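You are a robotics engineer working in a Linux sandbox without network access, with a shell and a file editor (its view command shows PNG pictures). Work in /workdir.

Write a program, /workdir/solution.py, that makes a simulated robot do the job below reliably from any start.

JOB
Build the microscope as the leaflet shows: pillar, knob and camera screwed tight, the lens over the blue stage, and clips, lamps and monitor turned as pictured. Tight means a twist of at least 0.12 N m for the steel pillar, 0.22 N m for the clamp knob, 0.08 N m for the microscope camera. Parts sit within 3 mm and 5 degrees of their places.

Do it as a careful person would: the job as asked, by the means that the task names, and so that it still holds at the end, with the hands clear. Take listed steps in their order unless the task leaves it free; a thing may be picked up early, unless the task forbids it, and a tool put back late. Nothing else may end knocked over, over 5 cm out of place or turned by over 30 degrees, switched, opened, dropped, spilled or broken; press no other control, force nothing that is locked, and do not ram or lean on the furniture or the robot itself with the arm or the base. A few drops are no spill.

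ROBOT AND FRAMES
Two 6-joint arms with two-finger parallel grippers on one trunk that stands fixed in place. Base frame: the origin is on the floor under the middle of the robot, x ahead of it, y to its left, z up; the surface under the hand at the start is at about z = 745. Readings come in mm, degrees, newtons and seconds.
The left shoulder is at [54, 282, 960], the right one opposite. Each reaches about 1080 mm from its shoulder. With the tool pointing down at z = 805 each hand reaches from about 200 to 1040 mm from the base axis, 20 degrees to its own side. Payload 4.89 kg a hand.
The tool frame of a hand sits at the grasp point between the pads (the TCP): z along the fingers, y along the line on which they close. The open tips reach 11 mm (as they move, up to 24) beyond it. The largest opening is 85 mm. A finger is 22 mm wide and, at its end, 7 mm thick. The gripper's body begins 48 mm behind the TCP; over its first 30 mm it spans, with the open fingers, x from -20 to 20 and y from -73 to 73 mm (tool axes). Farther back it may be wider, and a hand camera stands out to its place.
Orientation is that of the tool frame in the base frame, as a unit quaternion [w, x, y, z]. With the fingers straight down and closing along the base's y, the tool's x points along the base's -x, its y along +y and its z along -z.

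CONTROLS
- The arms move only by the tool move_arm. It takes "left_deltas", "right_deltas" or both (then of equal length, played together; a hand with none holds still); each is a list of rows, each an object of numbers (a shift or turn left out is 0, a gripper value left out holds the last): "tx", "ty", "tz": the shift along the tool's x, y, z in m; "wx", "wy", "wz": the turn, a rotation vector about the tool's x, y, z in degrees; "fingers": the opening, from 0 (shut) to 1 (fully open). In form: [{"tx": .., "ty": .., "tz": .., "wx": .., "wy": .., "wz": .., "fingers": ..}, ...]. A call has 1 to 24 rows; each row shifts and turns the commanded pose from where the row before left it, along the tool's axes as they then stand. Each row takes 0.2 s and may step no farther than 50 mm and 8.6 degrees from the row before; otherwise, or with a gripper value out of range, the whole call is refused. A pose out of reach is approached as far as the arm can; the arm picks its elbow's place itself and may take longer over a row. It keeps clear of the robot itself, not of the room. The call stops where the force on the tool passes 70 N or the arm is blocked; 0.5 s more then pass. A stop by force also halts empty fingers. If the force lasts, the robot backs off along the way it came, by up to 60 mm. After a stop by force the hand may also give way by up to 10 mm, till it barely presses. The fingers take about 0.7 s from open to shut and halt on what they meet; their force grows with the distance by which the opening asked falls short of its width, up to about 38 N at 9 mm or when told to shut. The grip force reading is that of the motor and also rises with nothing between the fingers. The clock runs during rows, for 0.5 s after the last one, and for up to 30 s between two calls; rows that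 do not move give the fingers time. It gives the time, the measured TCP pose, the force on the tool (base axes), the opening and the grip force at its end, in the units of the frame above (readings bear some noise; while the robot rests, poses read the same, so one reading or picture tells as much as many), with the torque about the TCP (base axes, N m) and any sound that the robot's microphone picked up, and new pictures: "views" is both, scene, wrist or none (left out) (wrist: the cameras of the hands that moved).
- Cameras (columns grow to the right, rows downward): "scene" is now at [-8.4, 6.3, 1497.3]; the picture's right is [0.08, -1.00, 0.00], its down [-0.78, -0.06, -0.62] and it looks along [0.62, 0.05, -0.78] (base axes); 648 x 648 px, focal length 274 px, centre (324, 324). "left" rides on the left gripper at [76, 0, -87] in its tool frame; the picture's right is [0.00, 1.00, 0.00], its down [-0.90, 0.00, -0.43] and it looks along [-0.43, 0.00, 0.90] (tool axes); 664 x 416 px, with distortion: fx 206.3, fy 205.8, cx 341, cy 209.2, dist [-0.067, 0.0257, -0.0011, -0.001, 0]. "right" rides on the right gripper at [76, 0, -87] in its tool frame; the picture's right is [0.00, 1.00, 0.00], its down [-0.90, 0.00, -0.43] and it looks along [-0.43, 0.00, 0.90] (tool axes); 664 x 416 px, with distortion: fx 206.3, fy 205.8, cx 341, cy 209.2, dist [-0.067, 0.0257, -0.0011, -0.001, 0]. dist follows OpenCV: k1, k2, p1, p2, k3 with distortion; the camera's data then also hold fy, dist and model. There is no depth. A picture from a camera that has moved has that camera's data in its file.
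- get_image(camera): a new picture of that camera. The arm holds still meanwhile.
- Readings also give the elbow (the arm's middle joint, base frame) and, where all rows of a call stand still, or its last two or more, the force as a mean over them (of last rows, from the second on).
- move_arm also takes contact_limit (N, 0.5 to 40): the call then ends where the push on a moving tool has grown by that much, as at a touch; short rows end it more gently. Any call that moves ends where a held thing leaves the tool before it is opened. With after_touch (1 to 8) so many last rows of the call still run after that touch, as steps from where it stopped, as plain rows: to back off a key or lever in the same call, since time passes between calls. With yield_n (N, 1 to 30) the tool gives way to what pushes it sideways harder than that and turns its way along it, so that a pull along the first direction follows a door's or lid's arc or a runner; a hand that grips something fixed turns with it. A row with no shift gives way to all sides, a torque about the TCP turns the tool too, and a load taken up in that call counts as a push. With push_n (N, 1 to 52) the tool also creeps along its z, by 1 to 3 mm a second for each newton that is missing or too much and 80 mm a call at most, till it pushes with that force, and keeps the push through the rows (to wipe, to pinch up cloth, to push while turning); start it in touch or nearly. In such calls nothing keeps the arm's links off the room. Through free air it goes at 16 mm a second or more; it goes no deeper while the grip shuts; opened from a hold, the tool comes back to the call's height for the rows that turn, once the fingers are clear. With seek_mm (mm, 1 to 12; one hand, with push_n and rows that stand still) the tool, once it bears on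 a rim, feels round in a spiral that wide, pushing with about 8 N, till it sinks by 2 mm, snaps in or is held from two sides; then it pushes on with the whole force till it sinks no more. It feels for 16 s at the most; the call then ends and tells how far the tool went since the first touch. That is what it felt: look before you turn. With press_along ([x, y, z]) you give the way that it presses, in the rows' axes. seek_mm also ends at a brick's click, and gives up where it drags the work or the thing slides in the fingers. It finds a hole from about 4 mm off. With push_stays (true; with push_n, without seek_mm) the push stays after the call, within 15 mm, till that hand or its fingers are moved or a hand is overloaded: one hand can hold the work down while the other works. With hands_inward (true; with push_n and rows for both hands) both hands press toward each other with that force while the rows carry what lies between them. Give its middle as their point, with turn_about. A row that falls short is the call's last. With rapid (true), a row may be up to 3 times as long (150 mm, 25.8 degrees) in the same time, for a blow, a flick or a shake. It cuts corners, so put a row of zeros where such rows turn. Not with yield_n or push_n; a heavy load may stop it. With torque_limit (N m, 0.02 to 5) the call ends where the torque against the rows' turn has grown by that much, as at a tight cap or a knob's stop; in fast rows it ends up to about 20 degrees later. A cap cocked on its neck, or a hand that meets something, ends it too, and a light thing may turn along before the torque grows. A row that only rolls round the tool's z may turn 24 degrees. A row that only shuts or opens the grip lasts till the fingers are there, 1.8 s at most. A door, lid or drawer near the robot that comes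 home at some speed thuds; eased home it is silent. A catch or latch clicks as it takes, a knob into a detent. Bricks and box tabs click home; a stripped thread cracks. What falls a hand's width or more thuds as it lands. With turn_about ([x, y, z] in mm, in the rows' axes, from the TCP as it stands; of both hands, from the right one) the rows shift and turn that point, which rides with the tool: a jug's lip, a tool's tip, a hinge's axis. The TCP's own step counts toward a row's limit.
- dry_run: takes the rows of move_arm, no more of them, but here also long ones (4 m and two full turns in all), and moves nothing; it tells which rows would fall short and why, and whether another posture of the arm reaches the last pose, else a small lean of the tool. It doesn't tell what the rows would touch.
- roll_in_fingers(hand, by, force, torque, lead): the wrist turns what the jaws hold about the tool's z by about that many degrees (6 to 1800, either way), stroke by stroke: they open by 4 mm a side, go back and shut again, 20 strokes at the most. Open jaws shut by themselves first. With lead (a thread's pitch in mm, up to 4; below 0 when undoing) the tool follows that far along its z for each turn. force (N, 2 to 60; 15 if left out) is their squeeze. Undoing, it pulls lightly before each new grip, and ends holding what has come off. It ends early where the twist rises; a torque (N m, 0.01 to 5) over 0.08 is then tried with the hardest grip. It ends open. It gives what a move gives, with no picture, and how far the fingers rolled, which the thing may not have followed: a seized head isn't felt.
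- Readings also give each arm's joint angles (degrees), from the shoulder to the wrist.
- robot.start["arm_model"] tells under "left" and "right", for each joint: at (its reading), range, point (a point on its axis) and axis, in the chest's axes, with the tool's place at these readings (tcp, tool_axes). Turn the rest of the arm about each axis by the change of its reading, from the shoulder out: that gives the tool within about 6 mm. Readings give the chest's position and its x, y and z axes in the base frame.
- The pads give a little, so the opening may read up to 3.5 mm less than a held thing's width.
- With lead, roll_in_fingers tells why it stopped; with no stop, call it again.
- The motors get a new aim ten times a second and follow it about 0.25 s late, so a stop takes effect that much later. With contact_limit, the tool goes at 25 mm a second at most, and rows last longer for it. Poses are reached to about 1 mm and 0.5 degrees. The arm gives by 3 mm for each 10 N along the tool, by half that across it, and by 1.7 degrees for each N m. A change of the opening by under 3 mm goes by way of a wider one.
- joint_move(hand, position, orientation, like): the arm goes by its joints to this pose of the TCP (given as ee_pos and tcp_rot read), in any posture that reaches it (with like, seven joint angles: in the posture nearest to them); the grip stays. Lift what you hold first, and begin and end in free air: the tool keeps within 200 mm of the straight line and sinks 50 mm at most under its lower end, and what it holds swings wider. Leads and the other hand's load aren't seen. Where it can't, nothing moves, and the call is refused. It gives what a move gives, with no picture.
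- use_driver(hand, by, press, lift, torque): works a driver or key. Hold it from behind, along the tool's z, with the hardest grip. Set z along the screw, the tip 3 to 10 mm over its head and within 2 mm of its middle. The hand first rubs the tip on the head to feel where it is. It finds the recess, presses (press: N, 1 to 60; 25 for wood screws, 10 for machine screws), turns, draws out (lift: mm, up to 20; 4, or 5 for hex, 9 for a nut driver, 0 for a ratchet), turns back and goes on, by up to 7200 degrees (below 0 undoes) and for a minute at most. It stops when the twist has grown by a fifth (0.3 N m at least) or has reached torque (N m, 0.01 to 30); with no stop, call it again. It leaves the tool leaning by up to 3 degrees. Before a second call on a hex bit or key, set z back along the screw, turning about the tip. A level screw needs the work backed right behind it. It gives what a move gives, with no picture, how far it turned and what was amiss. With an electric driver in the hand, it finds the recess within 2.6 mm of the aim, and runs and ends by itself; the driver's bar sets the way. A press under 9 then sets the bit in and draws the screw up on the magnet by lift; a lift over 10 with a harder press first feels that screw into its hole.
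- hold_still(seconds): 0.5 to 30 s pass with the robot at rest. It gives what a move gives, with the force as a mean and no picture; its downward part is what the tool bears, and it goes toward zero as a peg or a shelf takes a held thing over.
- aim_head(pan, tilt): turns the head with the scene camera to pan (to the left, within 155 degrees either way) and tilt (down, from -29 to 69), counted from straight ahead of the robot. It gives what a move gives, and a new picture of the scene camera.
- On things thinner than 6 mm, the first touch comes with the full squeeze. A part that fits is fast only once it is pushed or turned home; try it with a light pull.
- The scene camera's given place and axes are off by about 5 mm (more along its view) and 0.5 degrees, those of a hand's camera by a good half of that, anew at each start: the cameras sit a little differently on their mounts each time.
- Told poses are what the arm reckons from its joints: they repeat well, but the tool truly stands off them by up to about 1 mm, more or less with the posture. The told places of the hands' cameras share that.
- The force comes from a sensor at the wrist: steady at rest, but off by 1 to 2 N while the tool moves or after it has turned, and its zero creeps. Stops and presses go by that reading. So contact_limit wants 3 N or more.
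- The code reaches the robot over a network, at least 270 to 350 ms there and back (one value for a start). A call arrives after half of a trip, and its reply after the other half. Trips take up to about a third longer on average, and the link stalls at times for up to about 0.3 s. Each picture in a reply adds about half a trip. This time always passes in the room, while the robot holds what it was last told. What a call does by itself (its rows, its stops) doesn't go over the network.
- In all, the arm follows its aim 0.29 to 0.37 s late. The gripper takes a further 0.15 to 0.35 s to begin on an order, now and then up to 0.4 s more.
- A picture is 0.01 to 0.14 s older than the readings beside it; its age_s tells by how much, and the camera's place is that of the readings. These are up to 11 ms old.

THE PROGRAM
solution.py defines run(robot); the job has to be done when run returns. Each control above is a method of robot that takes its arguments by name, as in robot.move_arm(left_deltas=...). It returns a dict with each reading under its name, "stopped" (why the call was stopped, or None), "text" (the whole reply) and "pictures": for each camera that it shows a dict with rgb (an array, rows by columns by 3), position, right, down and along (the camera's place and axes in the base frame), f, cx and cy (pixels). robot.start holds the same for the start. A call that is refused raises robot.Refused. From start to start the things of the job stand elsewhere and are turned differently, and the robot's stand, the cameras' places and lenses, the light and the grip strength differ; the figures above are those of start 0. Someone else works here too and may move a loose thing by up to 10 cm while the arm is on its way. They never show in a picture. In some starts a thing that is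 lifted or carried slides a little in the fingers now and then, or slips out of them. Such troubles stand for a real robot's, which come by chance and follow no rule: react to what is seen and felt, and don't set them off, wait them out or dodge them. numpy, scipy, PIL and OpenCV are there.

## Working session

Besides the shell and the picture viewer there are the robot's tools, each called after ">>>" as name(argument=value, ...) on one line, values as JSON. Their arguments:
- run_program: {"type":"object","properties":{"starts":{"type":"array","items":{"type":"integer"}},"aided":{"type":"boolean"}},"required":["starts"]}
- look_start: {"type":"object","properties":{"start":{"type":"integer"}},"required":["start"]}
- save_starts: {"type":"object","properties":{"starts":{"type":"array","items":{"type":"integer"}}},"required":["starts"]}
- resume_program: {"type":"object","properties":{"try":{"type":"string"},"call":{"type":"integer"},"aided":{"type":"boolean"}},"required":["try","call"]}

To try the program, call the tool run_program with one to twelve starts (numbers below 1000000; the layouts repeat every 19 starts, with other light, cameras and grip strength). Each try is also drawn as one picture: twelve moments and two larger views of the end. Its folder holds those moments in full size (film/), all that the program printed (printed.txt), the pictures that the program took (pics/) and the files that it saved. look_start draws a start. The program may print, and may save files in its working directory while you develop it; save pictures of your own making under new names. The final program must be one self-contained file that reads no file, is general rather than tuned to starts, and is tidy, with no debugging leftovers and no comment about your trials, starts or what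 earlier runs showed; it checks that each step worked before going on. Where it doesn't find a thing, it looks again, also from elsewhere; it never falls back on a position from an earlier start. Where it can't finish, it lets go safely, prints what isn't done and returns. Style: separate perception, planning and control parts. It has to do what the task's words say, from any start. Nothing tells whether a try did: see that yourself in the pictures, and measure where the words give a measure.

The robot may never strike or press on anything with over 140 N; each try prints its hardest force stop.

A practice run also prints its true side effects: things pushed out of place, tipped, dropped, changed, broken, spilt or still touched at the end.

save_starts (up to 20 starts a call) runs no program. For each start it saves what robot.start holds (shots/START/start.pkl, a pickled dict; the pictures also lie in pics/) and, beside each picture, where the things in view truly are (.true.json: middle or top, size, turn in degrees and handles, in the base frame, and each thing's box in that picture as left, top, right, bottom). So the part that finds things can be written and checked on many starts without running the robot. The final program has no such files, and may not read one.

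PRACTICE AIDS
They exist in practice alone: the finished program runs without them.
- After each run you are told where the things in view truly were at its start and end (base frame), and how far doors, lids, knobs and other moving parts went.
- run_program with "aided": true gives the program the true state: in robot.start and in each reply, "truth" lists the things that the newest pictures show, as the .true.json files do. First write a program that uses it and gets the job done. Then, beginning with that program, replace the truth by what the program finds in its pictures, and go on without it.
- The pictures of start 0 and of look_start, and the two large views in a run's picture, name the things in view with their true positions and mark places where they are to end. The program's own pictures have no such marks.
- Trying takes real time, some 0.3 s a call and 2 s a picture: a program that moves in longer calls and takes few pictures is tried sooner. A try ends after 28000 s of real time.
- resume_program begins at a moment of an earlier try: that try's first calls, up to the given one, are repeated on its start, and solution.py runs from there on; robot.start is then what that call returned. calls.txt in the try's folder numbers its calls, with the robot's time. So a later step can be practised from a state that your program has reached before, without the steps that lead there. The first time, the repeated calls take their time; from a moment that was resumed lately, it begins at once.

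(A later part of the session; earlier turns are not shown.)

```bash
cd /workdir && grep -n "seated" runs/021_start74/trace.txt | cut -c1-150 | tail -32; cat src/e_world.py
```

```text
107: 386 seated  stage clip sc0.50 tilt0 err[-0.5  0.   0. ] truetilt0 dyaw-0.5 off seat [ 0. 0. -0.2 0. 0.4 0.6]
108: 393 seated  spot lamp sc0.65 tilt1 err[-0.2  0.4 -0.6] truetilt1 dyaw0.3 off seat [ 0.2 0. -0.7 0.3 0.6 -0.3]
124: 440 seated  steel pillar sc0.38 tilt0 err[-0.6 -0.   2.5] truetilt0 off seat [ 0. 0.1 8.5 -0. -0. -59.7]
125: 450 seated  steel pillar sc0.48 tilt0 err[-0.6  0.2  1.7] truetilt0 off seat [ 0. 0.2 7.8 -0. -0. -59.7]
132: 472 seated  steel pillar sc0.46 tilt0 err[-0.4 -0.1 -0.2] truetilt0 off seat [ 0.1 0. -0.2 0. 0. -0. ]
145: 518 seated  spacer sleeve sc0.59 tilt0 err[-0.2  0.2 -0.8] truetilt0 off seat [ -0.1 0.1 -0.5 0. -0. -135. ]
158: 564 seated  focus arm sc0.61 tilt2 err[-0.3 -0.3  0. ] truetilt2 dyaw-0.1 off seat [-0.2 0.9 0. 1.7 0.3 -6.2]
164: 586 seated  focus arm sc0.59 tilt2 err[ 0.4  0.5 -0.7] truetilt2 dyaw0.0 off seat [-0.2 0.9 0.2 1.7 0.2 -0. ]
175: 621 seated  brass washer sc0.68 tilt2 err[-0.6 -0.  -0.8] truetilt2 off seat [-0.1 0.3 -0.3 0.1 -0.5 17.7]
194: 684 seated  clamp knob sc0.68 tilt1 err[ 0.   0.8 -1. ] truetilt0 off seat [ 0.4 1.2 6.4 -1.2 0. 12.8]
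203: 707 seated  clamp knob sc0.60 tilt1 err[-0.4  0.9 -0.4] truetilt0 off seat [ 0.2 1.1 -1.2 -1.5 1.2 -0.8]
204: 714 seated  focus arm sc0.47 tilt2 err[-0.5 -0.1 -0.1] truetilt0 dyaw0.1 off seat [ 0.6 1.2 1.6 1.7 0.2 -2. ]
209: 736 seated  focus arm sc0.50 tilt2 err[ 0.2 -0.4 -0.1] truetilt0 dyaw-0.1 off seat [ 0.7 1.2 1.7 1.7 0.2 -0.3]
221: 776 seated  zoom lens sc0.34 tilt2 err[-0.4  1.1 -0.4] truetilt0 off seat [ 0.3 0.6 0.8 -0. -0.1 4.6]
234: 813 seated  microscope camera sc0.58 tilt1 err[ 0.1  0.1 -0.6] truetilt0 dyaw0.4 off seat [-0.7 -2.4 2.8 0.9 -0.3 74.6]
235: 823 seated  microscope camera sc0.53 tilt1 err[ 0.4  0.1 -0.7] truetilt0 dyaw0.1 off seat [-0.8 -2. 3.2 0.9 -0.3 74.2]
244: 850 seated  microscope camera sc0.51 tilt0 err[0.1 0.3 0. ] truetilt0 dyaw0.5 off seat [ -0.3 -0.5 1. -0. -0. 134.6]
245: 860 seated  focus arm sc0.45 tilt2 err[-0.3 -0.2 -0.4] truetilt0 dyaw0.2 off seat [ 1.1 1.6 0.8 1.7 0.2 -1.9]
251: 882 seated  focus arm sc0.43 tilt2 err[ 0.  -0.6 -0.4] truetilt0 dyaw0.5 off seat [ 0.9 1.7 0.6 1.7 0.2 -0.5]
263: 919 seated  small monitor sc0.44 tilt0 err[ 0.1  0.1 -1.2] truetilt0 dyaw0.5 off seat [-0. 0.2 -0.6 -1.9 -0.5 -0.3]
264: 926 seated  stage clip sc0.42 tilt0 err[ 0.5  0.2 -0.8] truetilt0 dyaw-0.1 off seat [ 0.6 0.2 -0.6 -0.1 0.2 -0.3]
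265: 933 seated  stage clip sc0.44 tilt1 err[0.  1.1 0.5] truetilt0 dyaw-0.3 off seat [ 0.1 0. -0. -0.1 0.6 0.5]
266: 940 seated  spot lamp sc0.63 tilt2 err[-0.9  0.7 -0.9] truetilt3 dyaw-0.6 off seat [ 0.2 0.2 -0.9 0.4 2.1 0.2]
267: 947 seated  spot lamp sc0.53 tilt3 err[ 0.1  1.  -0.9] truetilt3 dyaw1.1 off seat [ 0.5 0. -1. 0.2 -2.6 -0.2]
268: 954 seated  focus arm sc0.40 tilt2 err[ 0.3 -0.7 -1.3] truetilt0 dyaw-0.3 off seat [ 0.7 1.8 0.6 1.7 0.2 -0.4]
269: 961 seated  small monitor sc0.55 tilt0 err[-0.2  0.2 -1.5] truetilt0 dyaw0.2 off seat [-0. 0.2 -0.9 -1.7 -0.4 -0.5]
270: 968 seated  stage clip sc0.49 tilt0 err[ 0.3  0.1 -0. ] truetilt0 dyaw0.8 off seat [ 0.5 0.2 -0.3 -0.3 0.1 0.7]
271: 974 seated  stage clip sc0.38 tilt1 err[0.1 0.7 0.1] truetilt0 dyaw-0.5 off seat [ 0. 0.2 -0.6 -0.3 0.5 0.2]
272: 981 seated  spot lamp sc0.60 tilt2 err[-0.6  0.5 -1.2] truetilt3 dyaw-0.8 off seat [ 0.2 0.3 -1. 0.5 2.1 0.2]
273: 988 seated  spot lamp sc0.53 tilt3 err[ 0.1  0.9 -1.4] truetilt3 dyaw0.8 off seat [ 0.5 0.1 -1.2 0.1 -2.6 -0.5]
274: 995 seated  focus arm sc0.39 tilt2 err[ 0.2 -0.4 -1.3] truetilt0 dyaw-0.3 off seat [ 0.7 2. 0.7 1.7 0.2 -0.4]
275:1002 seated  small monitor sc0.55 tilt0 err[-0.3  0.1 -1.5] truetilt0 dyaw0.2 off seat [-0. 0.3 -0.8 -1.7 -0.4 -0.4]


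# ======================================================================================
# Perception: what stands where
# ======================================================================================

FLOOR_PLAY = np.array([16, 16, 0.001, 0.001, 0.001, 20])
LEVEL_PLAY = np.array([8, 8, 0.3, 0.01, 0.01, 15])
FREE_PLAY = np.array([8, 8, 6, 25, 25, 20])
BASE_PLAY = np.array([6, 6, 0.3, 0.001, 0.001, 4])
KEPT_PLAY = np.diag([0.2, 0.1, 0.03, 0.1, 0.3, 4])
SWINGS = np.diag([0, 0, 0, 0, 10, 12])[4:]
WIDE_SEARCH = (7, 5, 4, 3, 2, 1.5)
WIDEST_SEARCH = (14, 10) + WIDE_SEARCH
POSSIBLE, CERTAIN = 0.22, 0.42      # scores of a thing's likeness


@dataclass(eq=False)
class Thing(Body):
    kind: Kind = None
    slot: Slot = None       # where it is built in
    score: float = 0.0      # how well the last views of it agreed with its pose
    proven: bool = False    # whether it has been seen on its seat
    tight: bool = False
    set_downs: int = 0
    swivels: int = 0
    mishaps: int = 0

    def at(self, pose):
        return Body(self.shape, pose)

    def seated_play(self, rise, yaw):
        aside, tilt = self.kind.play
        return np.array([aside, aside, rise, tilt, tilt, yaw * bool(self.kind.period)])


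def thing_of(kind, pose):
    return Thing(kind.shape, pose, kind)


def canonical(kind, pose):
    """Among the poses that look the same, the one whose z and y axes point most nearly up."""
    if kind.reversible and pose[2, 2] < 0:
        pose = pose @ turn(180 * X, kind.shape.middle * Z)
    if abs(pose[2, 2]) < 0.999:
        pose = pose @ kind.spin_near(heading(pose[2, :2]) - 90)
    return pose


def rocked(body):
    """The body's pose, tipped either way about its two level main axes so that its ends move by a finger's width."""
    spread = (body.skin() - body.middle) * [1, 1, 0]
    return [turn(sign * axis * min(25, 550 / np.abs(np.cross(axis, spread)).max()), body.middle) @ body.pose
            for axis in np.linalg.eigh(spread.T @ spread)[1].T[1:] for sign in (-1, 1)]


def visible_share(body, view, others):
    return view.sees(carry(body.pose, thinned(body.shape.skin, 23)), others).mean()


def best_views(body, views, others, count=4):
    near = sorted(views, key=lambda view: norm(view.eye - body.middle))[:3 * count]
    worth = {view: (visible_share(body, view, others) / max(norm(view.eye - body.middle), 170)) ** 2 for view in near}
    best = sorted(near, key=worth.get, reverse=True)[:count]
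    return [view for view in best if worth[view] >= 0.12 * worth[best[0]]]


def colour_at(view, colour, points, others):
    """How well those of the points that the view sees show a colour, from 0 to 1."""
    return sample(colours_of(view)[colour], view.project(points)[None])[0][view.sees(points, others)] / 255


def colour_match(body, views, others):
    """How well the visible parts of a body show their colours."""
    matches = []
    for solid, skin in zip(body.shape.solids, body.shape.skins):
        if solid.colour:
            points = thinned(skin, 24)
            points = carry(body.pose, points + 2.5 * unit(skin.mean(0) - points))
            match = np.concatenate([colour_at(view, solid.colour, points, others) for view in views] + [[0.4] * 2]).mean()
            matches.append(max(match, 0.3 if solid.colour == "steel" else 0.05))
    return float(np.exp(np.log(matches).mean()))


def resemblance(kind, body, views, others):
    return agreement(body, views, others) / kind.clarity * np.sqrt(colour_match(body, views, others))


def screen_faces_backward(monitor, views, others):
    """Whether the side of the monitor that should be its dark screen looks like its white back."""
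    vote = 0.0
    for view in views:
        side = unit(view.eye - monitor.middle) @ monitor.pose[:3, 1]
        face = [(x, 8.5 * np.sign(side), z) for x in range(-40, 41, 10) for z in (72, 84, 96)]
        vote += side * abs(side) * (colour_at(view, "white", carry(monitor.pose, face), others) - 0.2).sum()
    return vote < 0


class World:
    """The table in its corner of the room, and the things on it."""

    def __init__(self, overview):
        learn_table_colour([overview])
        rough = candidates(TABLE, Evidence([overview], (100, -900), (1250, 900), 8), [0], 1)[0][1]
        pose = fit(Body(TABLE.shape, rough), [overview], FLOOR_PLAY).pose
        self.table = thing_of(TABLE, frame(pose[:3, 0] * np.sign(pose[0, 0]), Z, [*pose[:2, 3], TABLE_HEIGHT]))
        self.things = [thing_of(BASE, self.table.pose)]

    def all_of(self, *kinds):
        return [thing for thing in self.things if thing.kind in kinds]

    @property
    def base(self):
        return self.all_of(BASE)[0]

    @property
    def boards(self):
        return self.all_of(*HOLDERS)

    @property
    def floors(self):
        return [self.table] + self.all_of(BASE, *HOLDERS)

    @property
    def assembly(self):
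        return [self.base] + [thing for thing in self.things if thing.slot]

    @property
    def loose_parts(self):
        return [thing for thing in self.things if thing.kind.grips and not thing.slot]

    def loose(self, kind):
        return [thing for thing in self.loose_parts if thing.kind is kind]

    def missing(self):
        """The kinds of the parts whose places are not known."""
        kinds = [slot.kind for slot in LEAFLET_STEPS]
        return [kind for kind in SEARCH_ORDER for _ in range(kinds.count(kind) - len(self.all_of(kind)))]

    def built_in(self, slot):
        return next((thing for thing in self.things if thing.slot is slot), None)

    def seat(self, slot):
        """Where a slot's part belongs, given where its host is."""
        host = self.all_of(slot.host)[0].pose
        return (host if slot.host.period else frame(self.base.pose[:3, 0], Z, host[:3, 3])) @ slot.seat

    def around(self, thing, reach=160):
        return [other for other in self.things
                if other is not thing and norm(other.middle - thing.middle) < reach + other.shape.reach]

    def screens(self, thing):
        """The things that may hide this one."""
        return [other for other in self.around(thing) if other.kind not in HOLDERS]

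    def table_area(self):
        skin = self.table.skin()
        return skin.min(0) - 30, skin.max(0) + 10

    def floor_heights(self, points, grown=0.0):
        """The height of the table, board, rail or base under each point."""
        heights = np.full(len(points), TABLE_HEIGHT)
        for floor in self.floors:
            for solid in (solid for solid in floor.shape.solids if isinstance(solid, Block)):
                pose = floor.pose @ solid.pose
                over = (np.abs(carry(inverse(pose), points)[:, :2]) < solid.half[:2] + grown).all(1)
                heights[over] = np.maximum(heights[over], pose[2, 3] + solid.half[2])
        return heights

    def laid_flat(self, kind, pose):
        """The nearest pose in which the part lies flat on what is under it."""
        pose = canonical(kind, pose)
        rest = max(kind.rests, key=lambda r: r[2, :3] @ pose[2, :3])
        pose = swing(pose[:3, :3] @ rest[2, :3], Z, carry(pose, kind.shape.middle)) @ pose
        skin = carry(pose, kind.shape.skin)
        return shift(z=-(skin[:, 2] - self.floor_heights(skin, -1.5)).min()) @ pose

    def likeness(self, thing, pose, views, others):
        """How much the views look like this part at this pose; nothing if another thing is already there."""
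        body, core = thing.at(pose), carry(pose, thing.shape.core)
        if any(np.mean(other.distance(core) < 0) > 0.25 for other in self.around(thing)):
            return 0.0
        shown = min(1, sum(visible_share(body, view, others) for view in views) / min(len(views) * 0.6, 1.5))
        return np.sqrt(shown) * resemblance(thing.kind, body, views, others)

    def may_lean(self, thing, others):
        skin = thing.skin()
        return np.ptp(self.floor_heights(skin, 4)) > 2 or any(other.distance(skin).min() < 3 for other in others)

    def recognise(self, thing, views):
        """Fits a loose part where it is thought to be, and scores it. It lies flat unless the views show it to lean."""
        kind, others = thing.kind, self.screens(thing)
        views = best_views(thing, views, others)

        def fits_from(pose):
            level = fit(thing.at(pose), views, LEVEL_PLAY, others, searches=WIDE_SEARCH[:2])
            free = fit(level, views, FREE_PLAY, others, searches=WIDE_SEARCH[1:])
            flat = fit(thing.at(self.laid_flat(kind, free.pose)), views, LEVEL_PLAY, others, searches=WIDE_SEARCH[2:])
            leans = np.ptp((free.skin() - flat.skin())[:, 2]) > 7 and self.may_lean(flat, others)
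            doubts = (flat, 0), (free, 0.03 if leans else 0.12)
            return [(self.likeness(thing, body.pose, views, others) - doubt + 0.02 * (body.pose[2, 2] > 0.7), body.pose)
                    for body, doubt in doubts]

        def improve(starts):
            before = thing.score
            for score, pose in itertools.chain(*[fits_from(start) for start in starts]):
                if score > thing.score:
                    thing.score, thing.pose = score, canonical(kind, pose)
            return thing.score > before + 0.02

        thing.score = 0.0
        improve([thing.pose])
        for _ in range(3):
            starts = [thing.pose @ twin for twin in kind.twins] + (rocked(thing) if self.may_lean(thing, others) else [])
            if thing.score < 0.6 * POSSIBLE or not improve(starts):
                break
        if kind is MONITOR and screen_faces_backward(thing, views, others):
            thing.pose = thing.pose @ turn(180 * Z)
        return thing

    def guesses(self, kind, evidence):
        """Rough poses for a part: on its peg, on the table or what lies on it, and fallen on the built-in focus arm."""
        for board in self.boards:
            if HOLDERS[board.kind][0] is kind:
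                yield from (board.pose @ turn(angle * Z) @ HOLDERS[board.kind][1] for angle in (0, 180))
        ranked = candidates(kind, evidence, (0, 10, 19), 7 + len(kind.rests))
        yield from (pose for rough, pose in ranked if rough > 0.5 * ranked[0][0])
        for perch in (thing for thing in self.all_of(FOCUS_ARM) if thing.slot):
            aloft = Evidence(evidence.views, perch.middle - 110, perch.middle + 110, 2.5, self.carried_by(perch)[1:])
            yield from (pose for _, pose in candidates(kind, aloft, [perch.middle[2] + 4 - TABLE_HEIGHT], 3))

    def find(self, kind, evidence, refuted):
        """The likeliest part of this kind among what the evidence leaves unexplained, or None."""
        tried = []
        for pose in self.guesses(kind, evidence):
            tried.append(self.recognise(thing_of(kind, pose), evidence.views))
            if any(guess.kind is kind and norm(guess.middle - tried[-1].middle) < 12 for guess in refuted):
                tried[-1].score *= 0.6
            if tried[-1].score > CERTAIN + 0.05:
                break
        return max((thing for thing in tried if thing.score > POSSIBLE), key=lambda thing: thing.score, default=None)

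    def take_stock(self, views, refuted=()):
        """Adds those of the missing parts that the views seem to show, and gives them."""
        found, evidence = [], None
        for kind in self.missing():
            if evidence is None or found and kind in (PILLAR, KNOB, CLIP):
                known = [Body(t.shape.fittings, t.pose) if t in self.floors else t for t in self.things]
                evidence = Evidence(views, *self.table_area(), 2.5, known)
            thing = self.find(kind, evidence, refuted)
            if thing:
                self.things.append(thing)
                found.append(thing)
                self.turn_board_to(thing)
        return found

    def turn_board_to(self, thing):
        """A board looks alike both ways round, but for the part that stands on its peg."""
        for board in self.boards:
            kind, peg = HOLDERS[board.kind]
            turned = board.pose @ turn(180 * Z)
            if kind is thing.kind and gap(turned @ peg, thing.pose)[0] < gap(board.pose @ peg, thing.pose)[0]:
                board.pose = turned

    def read_overview(self, view):
        """Forgets the loose parts, and roughly places leaflet, base and boards by a picture of the head's camera."""
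        evidence = Evidence([view], *self.table_area(), 5)
        leaflet, base = (fit(Body(kind.shape.slab, candidates(kind, evidence, [0], 1)[0][1]), [view], FLOOR_PLAY)
                         for kind in (LEAFLET, BASE))
        self.things = [thing_of(LEAFLET, leaflet.pose), *self.assembly]
        if len(self.assembly) == 1:
            self.base.pose = base.pose
        for _, pose in candidates(PEG_BOARD, evidence, [0], 12):
            if len(self.boards) < len(HOLDERS) and all(gap(pose, board.pose)[0] > 220 for board in self.boards):
                self.things.append(thing_of(PEG_BOARD, pose))

    def sharpen(self, thing, views):
        """Tells by nearer views just where a large thing is and, of a board, which one it is."""
        views = views if thing is self.table else best_views(thing, views, ())
        fits = {kind: fit(Body(kind.shape.slab, thing.pose), views, FLOOR_PLAY, searches=WIDEST_SEARCH)
                for kind in (HOLDERS if thing.kind in HOLDERS else [thing.kind])}
        thing.kind = max(fits, key=lambda kind: agreement(fits[kind], views))
        thing.shape = thing.kind.shape
        self.move(thing, fits[thing.kind].pose)

    def locate_base(self, views):
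        """Finds the base within a hand's width of where it was thought to be, by its outline and then by its pins."""
        base, play, poses = self.base, np.array([3, 3, 2, 0.01, 0.01, 1]), []
        starts = [shift(x, y) @ turn(yaw * Z, base.middle) @ base.pose
                  for x, y in itertools.product(range(-90, 91, 30), repeat=2) for yaw in (0, 90) if np.hypot(x, y) < 100]
        slabs = [fit(Body(base.shape.slab, pose), views, FLOOR_PLAY, searches=WIDEST_SEARCH) for pose in starts]
        for slab in sorted(slabs, key=lambda body: -agreement(body, views, slack=2.5)):
            if len(poses) < 30 and all(max(gap(slab.pose, pose)) > 3 for pose in poses):
                poses += [slab.pose, turn(180 * Z, slab.middle) @ slab.pose]

        def likeness(pose):
            self.move(base, pose)
            bodies = [Body(base.shape.fittings, pose), Body(base.shape.slab, pose), *self.assembly[1:]]
            return sum(agreement(fit(body, views, play), views) for body in bodies)

        self.move(base, max(poses, key=likeness))

    def carried_by(self, host):
        """A part of the assembly with all that is built on it."""
        return [host] + [rider for thing in self.things if thing.slot and thing.slot.host is host.kind
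                         for rider in self.carried_by(thing)]

    def move(self, host, pose):
        motion = pose @ inverse(host.pose)
        for thing in self.carried_by(host):
            thing.pose = motion @ thing.pose

    def confirm(self, thing, views):
        """Refits a loose part without turning it over, and scores it by the newest view."""
        others = self.screens(thing)
        play = LEVEL_PLAY * [1, 1, 1, 1, 1, bool(thing.kind.period) or abs(thing.pose[2, 2]) < 0.9]
        thing.pose = fit(thing, views, play, others).pose
        shown = visible_share(thing, views[-1], others) > 0.4
        thing.score = agreement(thing, views[-1:] if shown else views, others, slack=1.8) / thing.kind.clarity

    def track(self, thing, views):
        """Refits a part of the assembly, and before it those that it stands on."""
        if thing.slot:
            self.track(self.all_of(thing.slot.host)[0], views)
        group = self.carried_by(thing)
        others = [other for other in self.screens(thing) if other not in group]
        play, searches = (thing.seated_play(0.1, 3), (4, 3, 2, 1.5)) if thing.slot else (BASE_PLAY, WIDE_SEARCH)
        self.move(thing, motion_to_fit(group, views, play, others, thing.pose, searches) @ thing.pose)
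        thing.score = agreement(thing, views, self.screens(thing)) / thing.kind.clarity

    def track_seated(self, thing, views):
        """Fits a part that should be on its seat, but may be turned, stand too high or lie askew."""
        others, group = self.screens(thing), self.carried_by(thing)
        host = self.all_of(thing.slot.host)[0]
        on_host = inverse(host.pose) @ thing.pose
        self.things = [other for other in self.things if other not in group]
        self.track(host, views)
        self.things += group
        starts = [host.pose @ on_host @ turn(yaw * Z) for yaw in ((0, -20, 20, -40, 40) if thing.kind.period else (0,))]
        fits = [fit(thing.at(pose), views, thing.seated_play(0.8, 12), others, pose, WIDE_SEARCH) for pose in starts]
        seated = max(fits, key=lambda body: agreement(body, views, others))
        beside = [shift(*carry(turn(bearing * Z), (6, 0, 2))) @ starts[0] for bearing in range(0, 360, 60)]
        beside *= bool(agreement(seated, views, others) < CERTAIN + 0.15)
        askew = [fit(thing.at(pose), views, FREE_PLAY / 3, others, searches=WIDE_SEARCH) for pose in [seated.pose] + beside]
        best = max([seated] + askew, key=lambda body: agreement(body, views, others) + 0.12 * (body is seated))
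        thing.score = resemblance(thing.kind, best, views, others)
        self.move(thing, best.pose)

    def gone_from(self, view):
        """The loose parts that this view would show plainly if they were still in their places."""
        gone = []
        for thing in self.loose_parts:
            others = self.screens(thing)
            if 90 < norm(thing.middle - view.eye) < 330 and visible_share(thing, view, others) > 0.85:
                if agreement(fit(thing, [view], LEVEL_PLAY / 4, others), [view], others) < POSSIBLE * thing.kind.clarity:
                    gone.append(thing)
        return gone


def pose_in_hand(load, grip, view):
    """Where a held part is: just where it was gripped, unless the view shows that it slid. Sets its score.

    One view hardly tells distance, so only slides downward and across the line of sight are tried.
    """
    axis, end, hand = load.pose[:3, :3] @ grip.axis, carry(load.pose, grip.a), view.hand.pose
    pinch = end + axis * np.clip((carry(hand, 12 * Z) - end) @ axis, 0, grip.length)
    axes = frame(np.cross(hand[:3, 1], axis), axis, pinch)
    down, across = (np.r_[5 * unit(way @ axes[:3, :3] * [1, 0, 1]), ORIGIN]
                    for way in (-Z, np.cross(pinch - view.eye, hand[:3, 1])))
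    kept, swings = (KEPT_PLAY, SWINGS) if load.kind.period else (KEPT_PLAY[:-1], SWINGS[:-1])

    def slid(step, way):
        start = load.at(axes @ twist(step) @ inverse(axes) @ load.pose)
        return fit(start, [view], np.vstack([kept, swings, way]), axes=axes, searches=WIDE_SEARCH)

    def merit(body):
        moved = carry(body.pose @ inverse(load.pose), pinch) - pinch
        swung = angle_between(body.pose[:3, :3] @ grip.axis, axis)
        oddness = 0.025 * norm(moved * [1, 1, 0.2 if moved[2] < 0 else 1]) + 0.012 * swung
        return agreement(body, [view]) - min(oddness, 0.15)

    best = fit(load, [view], kept, axes=axes, searches=(3, 2, 1.5))
    for scales in ((0.1, 1, -1), (2, -2, 3, -3, 4.5, -4.5)):
        tried = [slid(scale * step, way) for scale in scales
                 for step, way in ((down, down), (across, across), *((spin, across) for spin in swings))]
        best = max([best] + tried, key=lambda body: merit(body) + 0.04 * (body is best))
        load.score = agreement(best, [view]) / load.kind.clarity
        if load.score > CERTAIN:
            break
    return best.pose
```

```bash
cd /workdir && sed -n 60,212p src/b_kit.py
```

```text
    cost: float = 0.0
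    spares: tuple = (12, 7)

    def __post_init__(self):
        self.a, self.b = np.array(self.a, float), np.array(self.b, float)
        self.length, self.axis = norm(self.b - self.a), unit(self.b - self.a)


def waist(z0, z1, width, heights, **options):
    return Grip((0, 0, z0), (0, 0, z1), width, tuple(h - z0 for h in heights), **options)


@dataclass
class Thread:
    """`torque` is the twist to give, safely above the one asked for; `press` keeps a loose host from spinning."""
    pitch: float
    torque: float
    press: float = 0.0


UPRIGHT, UPSIDE_DOWN = np.eye(4), turn(180 * X)
ON_SIDE, ON_OTHER_SIDE = turn(90 * X), turn(-90 * X)


@dataclass(eq=False)
class Kind:
    """A kind of thing. Its frame has z up as built, and its origin under its hub."""
    name: str
    shape: Shape
    rests: tuple = (UPRIGHT,)   # the ways it can lie on a flat surface
    period: float = 360.0       # it looks the same after this turn about z; 0 if round
    reversible: bool = False    # whether either end may be up
    grips: tuple = ()
    lean: float = 16.0          # how far from its axis the tool may point when fitting it
    entry: float = 0.0          # height above its seat at which it first meets its host
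    proud: float = 0.0          # height above its seat down to which the hand can push it
    play: tuple = (0.15, 0.01)  # how far it shifts and tilts on its seat
    thread: Thread = None
    balance: tuple = None       # its centre of mass, if it is heavy enough to swing in the fingers
    stands: bool = True         # whether it can stand upright without a peg
    twins: tuple = ()           # turns after which it looks much the same
    clarity: float = 1.0        # how plainly its edges show

    def spin_near(self, angle):
        """The turn about z, nearest to this angle, after which it looks the same."""
        return turn((angle - wrap(angle, self.period) if self.period else angle) * Z)


def board(half_width, pegs, rails=()):
    solids = [Block((-half_width, half_width), (-132.5, 132.5), (0, 10), "wood")]
    solids += [post(10, top, 3, at=(x, y)) for x, y, top in pegs]
    solids += [Block((x - 2.5, x + 2.5), (-92.5 - half, -92.5 + half), (10, 18)) for x, half in rails]
    return Shape(solids, 4.0)


def lamp_solids():
    neck = [(0, 0, 31), (0, 0, 61), (2.5, 0, 67), (13, 0, 76)]
    return [post(0, 26, 8, "dark", bore=3.4, rims="a"), post(26, 31, 8, "dark", end_radius=4, rims="b"),
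            *(Rod(a, b, 3, "steel", rims="") for a, b in zip(neck, neck[1:])),
            Rod((14.3, 0, 75.4), (18, 0, 72), 3.5, end_radius=7.8, rims=""),
            Rod((18, 0, 72), (30, 0, 61), 7.8, "dark", rims="b")]


TABLE = Kind("table", Shape([Block((-312, 312), (-625, 625), (-1, 0), "table")], 15.0), period=180)
LEAFLET = Kind("leaflet", Shape([Block((0, 300), (-210, 210), (-2, 0), "white", pose=turn(-62 * Y)),
                                 Block((0, 193), (-210, 210), (0, 3)),
                                 Block((0, 270), (-210, 210), (0, 2), pose=shift(193) @ turn(-101 * Y))], 8.0))
PEG_BOARD = Kind("peg board", board(110, [(x, y, 28) for x in (-85, 20) for y in (-22.5, 42.5)] + [(-10, 109.5, 28)],
                                    [(-70, 18), (-40, 18), (41, 9), (59, 9)]), period=180)
PARTS_BOARD = Kind("parts board", board(120, [(-85, 97.5, 22)]), period=180)
BASE = Kind("base", Shape([
    Block((-85, 85), (-78.7, 127.2), (3, 19), "white", soft=2.7, corner=16), post(19, 21.4, 33, bore=29.5),
    post(19, 27, 20, at=(0, 100)), post(27, 39, 4, at=(0, 100)),
    *(post(19, 30.6, 2.7, at=(s * 52, 0)) for s in (-1, 1)), *(post(19, 36.6, 3.1, at=(s * 66, 52)) for s in (-1, 1))]))

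PLATE = Kind("stage plate", Shape([post(0, 5.8, 28.5, "blue")]), rests=(UPRIGHT, ON_SIDE), period=0, reversible=True,
             grips=(waist(0, 6, 57, [2.0]),), lean=1, entry=2.4, proud=0.7, play=(0.3, 0.01))
CLIP = Kind("stage clip", Shape([post(0, 18, 7, "steel", bore=2.9), Block((5, 36), (-4.6, 4.6), (6.3, 7.3), "steel")],
                                1.5),
            rests=(UPRIGHT, UPSIDE_DOWN, *(ON_SIDE @ turn(angle * Z) for angle in (0, 22.5, 67.5, 112.5, 157.5, 180))),
            grips=(waist(0, 18, 14, [5, 2], across=Y), waist(0, 18, 14, [9, 12, 14, 16, 19, 22], cost=0.15),
                   Grip((-7, 0, 9), (7, 0, 9), 18, (7,), across=Z), waist(0, 18, 14, [9, 12], cost=1.5, spares=(32,))),
            entry=11.6, play=(0.2, 0.5), clarity=1.1,
            twins=(turn(180 * Z, 14.5 * X), *(turn(angle * X, 9 * Z) for angle in (90, 180, 270)),
                   *(turn(angle * Z) for angle in (-50, -25, 25, 50))))
LAMP = Kind("spot lamp", Shape(lamp_solids(), 1.5), rests=(ON_SIDE, ON_OTHER_SIDE, UPRIGHT),
            grips=(waist(0, 26, 16, [15, 18, 21, 11]), Grip((18, 0, 72), (30, 0, 61), 16, (8, 4, 12), cost=1.5),
                   waist(33, 60, 6, [46], cost=2.0)),
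            lean=66, entry=17.6, play=(0.25, 1.5), stands=False,
            twins=tuple(turn(angle * Z) for angle in (-135, 135, 180)))
PILLAR = Kind("steel pillar", Shape([post(0, 130, 10, "steel", bore=4), post(130, 146, 3.7, "steel")]),
              rests=(UPRIGHT, ON_SIDE), period=0, grips=(waist(0, 130, 20, [105, 80, 65]),),
              lean=61, entry=12, proud=6, thread=Thread(1.5, 0.2), balance=(0, 0, 66), clarity=0.8)
SLEEVE = Kind("spacer sleeve", Shape([post(0, 90, 15, "dark", bore=10.5)]), rests=(UPRIGHT, ON_SIDE), period=0,
              reversible=True, grips=(waist(0, 90, 30, [78, 58, 45, 30]),), entry=146)
LEVER_GRIPS = (Grip((0, -100, 0), (0, -100, 24), 50, (8, 14), cost=4.0),
               Grip((0, -48, 1), (0, -48, 23), 52, (5, 9), across=X, cost=6.0))
FOCUS_ARM = Kind("focus arm", Shape([
    post(0, 40, 20, "white", bore=10.2), post(0, 24, 25, "white", at=(0, -100), bore=18),
    Block((-12, 12), (-81, -14), (0, 24), "white"), Block((14, 87), (-8, 8), (0, 13.5), "white"),
    post(13.5, 32, 3, at=(78.5, 0)), *(Rod((s * 12, -48, 12), (s * 26, -48, 12), 11, "dark") for s in (-1, 1))]),
    rests=(UPRIGHT, turn(168 * X), turn(-90 * Y)), entry=56, balance=(5, -40, 14),
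    grips=(waist(0, 40, 40, [16, 26]), *LEVER_GRIPS, Grip((0, -75, 12), (0, -20, 12), 24, (35,), across=Z, cost=1.0)))
WASHER = Kind("brass washer", Shape([post(0, 3, 16.7, "brass", bore=4.2)], 1.5), rests=(UPRIGHT, ON_SIDE), period=0,
              reversible=True, grips=(waist(0, 3, 34, [-2.0]),), lean=1, entry=16, proud=2.3)
KNOB = Kind("clamp knob", Shape([post(0, 5.4, 11, "dark", bore=4, rims="a"), post(5.4, 19, 17.2, "dark", bore=4)], 1.5),
            rests=(UPRIGHT, ON_SIDE, UPSIDE_DOWN), period=0, grips=(waist(5.4, 19, 35, [5, 10, 14, 18]),),
            entry=13, proud=8, thread=Thread(1.25, 0.3), twins=(turn(180 * X, 9.5 * Z),))
LENS = Kind("zoom lens", Shape([post(0, 61, 17.3, "dark"), post(61, 73.5, 23, "steel"), post(73.5, 87, 15, "dark"),
                                post(87, 92, 12.2, "steel")]),
            rests=(UPRIGHT, turn(85 * X), UPSIDE_DOWN), period=0,
            grips=(waist(61, 73.5, 46, [63.5]), waist(0, 58, 35, [42, 30], cost=0.3)), entry=62, play=(0.4, 0.1),
            balance=(0, 0, 50), twins=(turn(180 * X, 46 * Z),))
CAMERA = Kind("microscope camera", Shape([Block((-22, 22), (-22, 22), (6, 46), "red", soft=3),
                                          post(0, 6, 16, "steel", bore=12.3)]),
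              rests=(UPRIGHT, ON_SIDE, UPSIDE_DOWN), period=90,
              grips=tuple(waist(6, 46, 44, [22, 30], across=axis) for axis in (X, Y)),
              entry=5.5, proud=2.5, thread=Thread(0.8, 0.12, press=16),
              twins=tuple(turn(spin, 26 * Z) for spin in (90 * X, -90 * X, 90 * Y, -90 * Y, 180 * X)))
MONITOR = Kind("small monitor", Shape([post(0, 50, 8, "dark", bore=3.3), Block((-54, 54), (-8, 8), (50, 118), "grey",
                                                                               soft=2)]),
               rests=(UPRIGHT, ON_SIDE, ON_OTHER_SIDE),
               grips=(waist(50, 118, 16, [92], across=Y), waist(0, 50, 16, [32, 24], cost=2.0)),
               lean=76, entry=18, play=(0.2, 1.0), balance=(0, 0, 80), stands=False)
SEARCH_ORDER = (MONITOR, FOCUS_ARM, CAMERA, PLATE, WASHER, LENS, SLEEVE, PILLAR, KNOB, LAMP, CLIP)
HOLDERS = {PEG_BOARD: (MONITOR, shift(-10, 109.5, 10)), PARTS_BOARD: (PILLAR, shift(-85, 97.5, 10))}


@dataclass(eq=False)
class Slot:
    """A place in the microscope: a seat in the frame of a host. `slack` is the turn allowed, if the turn matters."""
    kind: Kind
    host: Kind
    seat: np.ndarray
    slack: float = None


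def facing_stage(x, y):
    return shift(x, y, 19) @ turn(heading((-x, -y)) * Z)


LEAFLET_STEPS = (
    Slot(PLATE, BASE, shift(z=19)),
    *(Slot(CLIP, BASE, facing_stage(s * 52, 0), 2.5) for s in (-1, 1)),
    *(Slot(LAMP, BASE, facing_stage(s * 66, 52), 2.5) for s in (-1, 1)),
    Slot(PILLAR, BASE, shift(0, 100, 27)),
    Slot(SLEEVE, PILLAR, shift()),
    Slot(FOCUS_ARM, PILLAR, shift(z=90), 0.9),
    Slot(WASHER, FOCUS_ARM, shift(z=40)),
    Slot(KNOB, FOCUS_ARM, shift(z=43)),
    Slot(LENS, FOCUS_ARM, shift(0, -100, -37.5)),
    Slot(CAMERA, LENS, shift(z=87.5)),
    Slot(MONITOR, FOCUS_ARM, shift(78.5, 0, 13.8), 2.5))
```

```bash
cd /workdir && sed -n '20,165p' runs/021_start103/trace.txt | grep -v "track\|in hand" | cut -c1-230
```

```text
  91 ==  stage clip cpu100
 100 examine  stage clip sc0.66 tilt0 err[-0.9  0.2 -0. ] truetilt0 dyaw-0.1
 102 plan left lean0 w14 costs 0.1 0.0 0.0 open 26 26 0.2s
 106 confirm  stage clip sc0.68 tilt0 err[-0.9  0.1  0.1] truetilt0 dyaw-0.1 [ 0.1 -0.1 0.1 0. -0. 0. ]
 111 pinch 14 13.9 [-0.1 -0.1 -0.3]
 121   touch 1.4 short [3.2 3.6 4.9]
 121 lowered -0.2 force [3.2 3.6 4.9]
 130 seated  stage clip sc0.61 tilt0 err[-1.2 -0.3 -0.2] truetilt0 dyaw-0.1 off seat [ 0.1 -0.1 -0.3 -0.1 0.1 -0.1]
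 130 ==  stage clip cpu104
 137 examine  stage clip sc0.37 tilt90 err[-1.9  0.1  0.4] truetilt90
 137 plan none 0.0s
 137 plan none 0.7s
 137 plan none 0.0s
 137 plan none 1.9s
 137 plan none 0.0s
 137 plan none 1.2s
 137 plan none 0.0s
 137 plan none 0.3s
 137 plan none 0.0s
 137 plan none 1.0s
 137 plan none 0.0s
 137 plan none 1.3s
 137 plan none 0.0s
 139 plan left lean30 w14 costs 4.1 0.0 0.0 open 46 46 0.9s
 141 plan left lean90 w14 costs 2.0 0.1 0.0 open 46 46 11.1s
 146 confirm  stage clip sc0.53 tilt90 err[-1.7  0.2  0.4] truetilt90 [ 0.2 0.1 -0. 0. 0. 0.3]
 151 pinch 14 13.5 [0.2 0.2 0.1]
 152 set down
 157 !! Mishap: the stage clip slid in the fingers.
 158 ==  stage clip cpu118
 158 UNLOAD
 159 set down
 166   touch 3.5 short [5.  5.5 7. ]
 168 ==  stage clip cpu119
 175 examine  stage clip sc0.22 tilt90 err[-8.5  0.   0.4] truetilt90
 182 stock missing ['stage clip']
 194 stock  stage clip sc0.23 tilt0 err[-108.7 -205.5  -19. ] truetilt0 dyaw-172.4; missing []
 204 examine  stage clip sc0.19 tilt0 err[-112.3 -204.4  -19.3] truetilt0 dyaw9.0
 204 stock  stage clip sc0.32 tilt90 err[-118.2 -343.1  -21. ] truetilt0 dyaw-171.9; missing []
 211 examine  stage clip sc0.21 tilt0 err[-120.3 -345.2  -19.1] truetilt0 dyaw-173.5
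 211 stock  stage clip sc0.22 tilt0 err[-113.4 -421.3  -19. ] truetilt0 dyaw6.3; missing []
 218 examine  stage clip sc0.27 tilt90 err[-118.3 -420.4  -15.5] truetilt0 dyaw8.9
 230 stock missing ['stage clip']
 243 stock  stage clip sc0.28 tilt90 err[-3.  -0.2  0.5] truetilt90; missing []
 252 examine  stage clip sc0.31 tilt90 err[-2.   0.1  0.2] truetilt90
 252 stock missing ['stage clip']
 264 stock  stage clip sc0.24 tilt83 err[ 2.1  0.9 -2.2] truetilt0 dyaw-9.8; missing []
 270 examine  stage clip sc0.00 tilt83 err[ 2.1  0.9 -2.2] truetilt0 dyaw-9.8
 270 stock missing ['stage clip']
 283 stock missing ['stage clip']
 297 stock  stage clip sc0.25 tilt0 err[-117.8 -185.3  -19. ] truetilt0 dyaw-173.7; missing []
 305 examine  stage clip sc0.19 tilt180 err[-118.2 -192.2  -18.9] truetilt0 dyaw-173.5
 305 stock missing ['stage clip']
 305 !! Mishap: the stage clip was not where it had been seen.
 306 ==  stage clip cpu332
 316 examine  stage clip sc0.31 tilt90 err[-2.   0.2  0.2] truetilt90
 316 plan none 0.0s
 316 plan none 0.4s
 316 plan none 0.0s
 316 plan none 1.2s
 316 plan none 0.0s
 316 plan none 0.4s
 316 plan none 0.0s
 316 plan none 1.1s
 316 plan none 0.0s
 316 plan none 0.5s
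 316 plan none 0.0s
 316 plan none 1.4s
 316 plan none 0.0s
 316 plan none 0.5s
 316 plan none 0.0s
 316 plan none 0.4s
 316 plan none 0.0s
 316 plan none 0.6s
 316 plan none 0.0s
 316 plan none 1.5s
 316 plan none 0.0s
 316 plan none 0.8s
 316 plan none 0.0s
 316 plan none 0.4s
 316 plan none 0.0s
 316 plan none 0.5s
 316 plan none 0.0s
 316 plan none 0.4s
 316 plan none 0.0s
 316 plan none 1.2s
 316 plan none 0.0s
 316 plan none 0.5s
 316 plan none 0.0s
 316 plan none 0.2s
 316 plan none 0.0s
 316 plan none 0.2s
 316 plan none 0.0s
 316 plan none 0.2s
 316 plan none 0.0s
 316 plan none 0.6s
 316 plan none 0.0s
 316 plan none 1.9s
 316 plan none 0.0s
 320 plan none 1.7s
 320 plan none 0.0s
 320 plan none 0.1s
 320 plan none 0.0s
 320 plan none 1.7s
 320 plan none 0.0s
 320 plan none 0.4s
 320 plan none 0.0s
 320 plan none 1.5s
 320 plan none 0.0s
 320 plan none 0.2s
 320 plan none 0.0s
 324 plan left lean30 w14 costs 4.1 0.0 0.0 open 46 46 1.0s
 326 plan left lean90 w18 costs 0.7 0.0 0.0 open 30 30 36.0s
 331 confirm  stage clip sc0.43 tilt90 err[-2.   0.1  0. ] truetilt90 [ 0.1 -0.1 -0.2 -0. 0. 0.3]
 336 pinch 18 18.2 [-0.1  0.1  0. ]
 337 set down
 344   touch 2.5 short [0.6 1.6 1.5]
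 346 ==  stage clip cpu371
 353 examine  stage clip sc0.40 tilt90 err[-1.9  0.5  0.3] truetilt90
 353 plan none 0.0s
 355 plan left lean30 w14 costs 4.2 0.2 0.0 open 46 46 1.1s
 360 confirm  stage clip sc0.57 tilt90 err[-2.1  0.5  0.1] truetilt90 [-0.1 -0. -0.3 0. -0. -0.1]
 365 pinch 14 13.9 [-0.3 -0.3 -0.2]
 366 set down
 372   touch 3.0 short [1.  3.4 7.2]
 374 ==  stage clip cpu374
 381 examine  stage clip sc0.67 tilt0 err[-1.3 -0.8 -0. ] truetilt0 dyaw0.4
 383 plan left lean0 w14 costs 0.1 0.0 0.0 open 26 26 0.1s
 388 confirm  stage clip sc0.70 tilt0 err[-1.2 -0.9 -0. ] truetilt0 dyaw0.2 [ 0.1 -0.1 -0. 0. -0. -0.2]
 393 pinch 14 13.9 [-0.1  0.  -0.1]
 402 lowered -0.8 force [-2.8 -2.9  0.4]
 411 seated  stage clip sc0.51 tilt0 err[-1.1 -0.5 -0.3] truetilt0 dyaw-0.2 off seat [ 0.4 -0.2 -0.5 0.2 0.4 -0.1]
 411 ==  spot lamp cpu378
 418 examine  spot lamp sc0.55 tilt85 err[-0.6  0.9 -0.1] truetilt82
```

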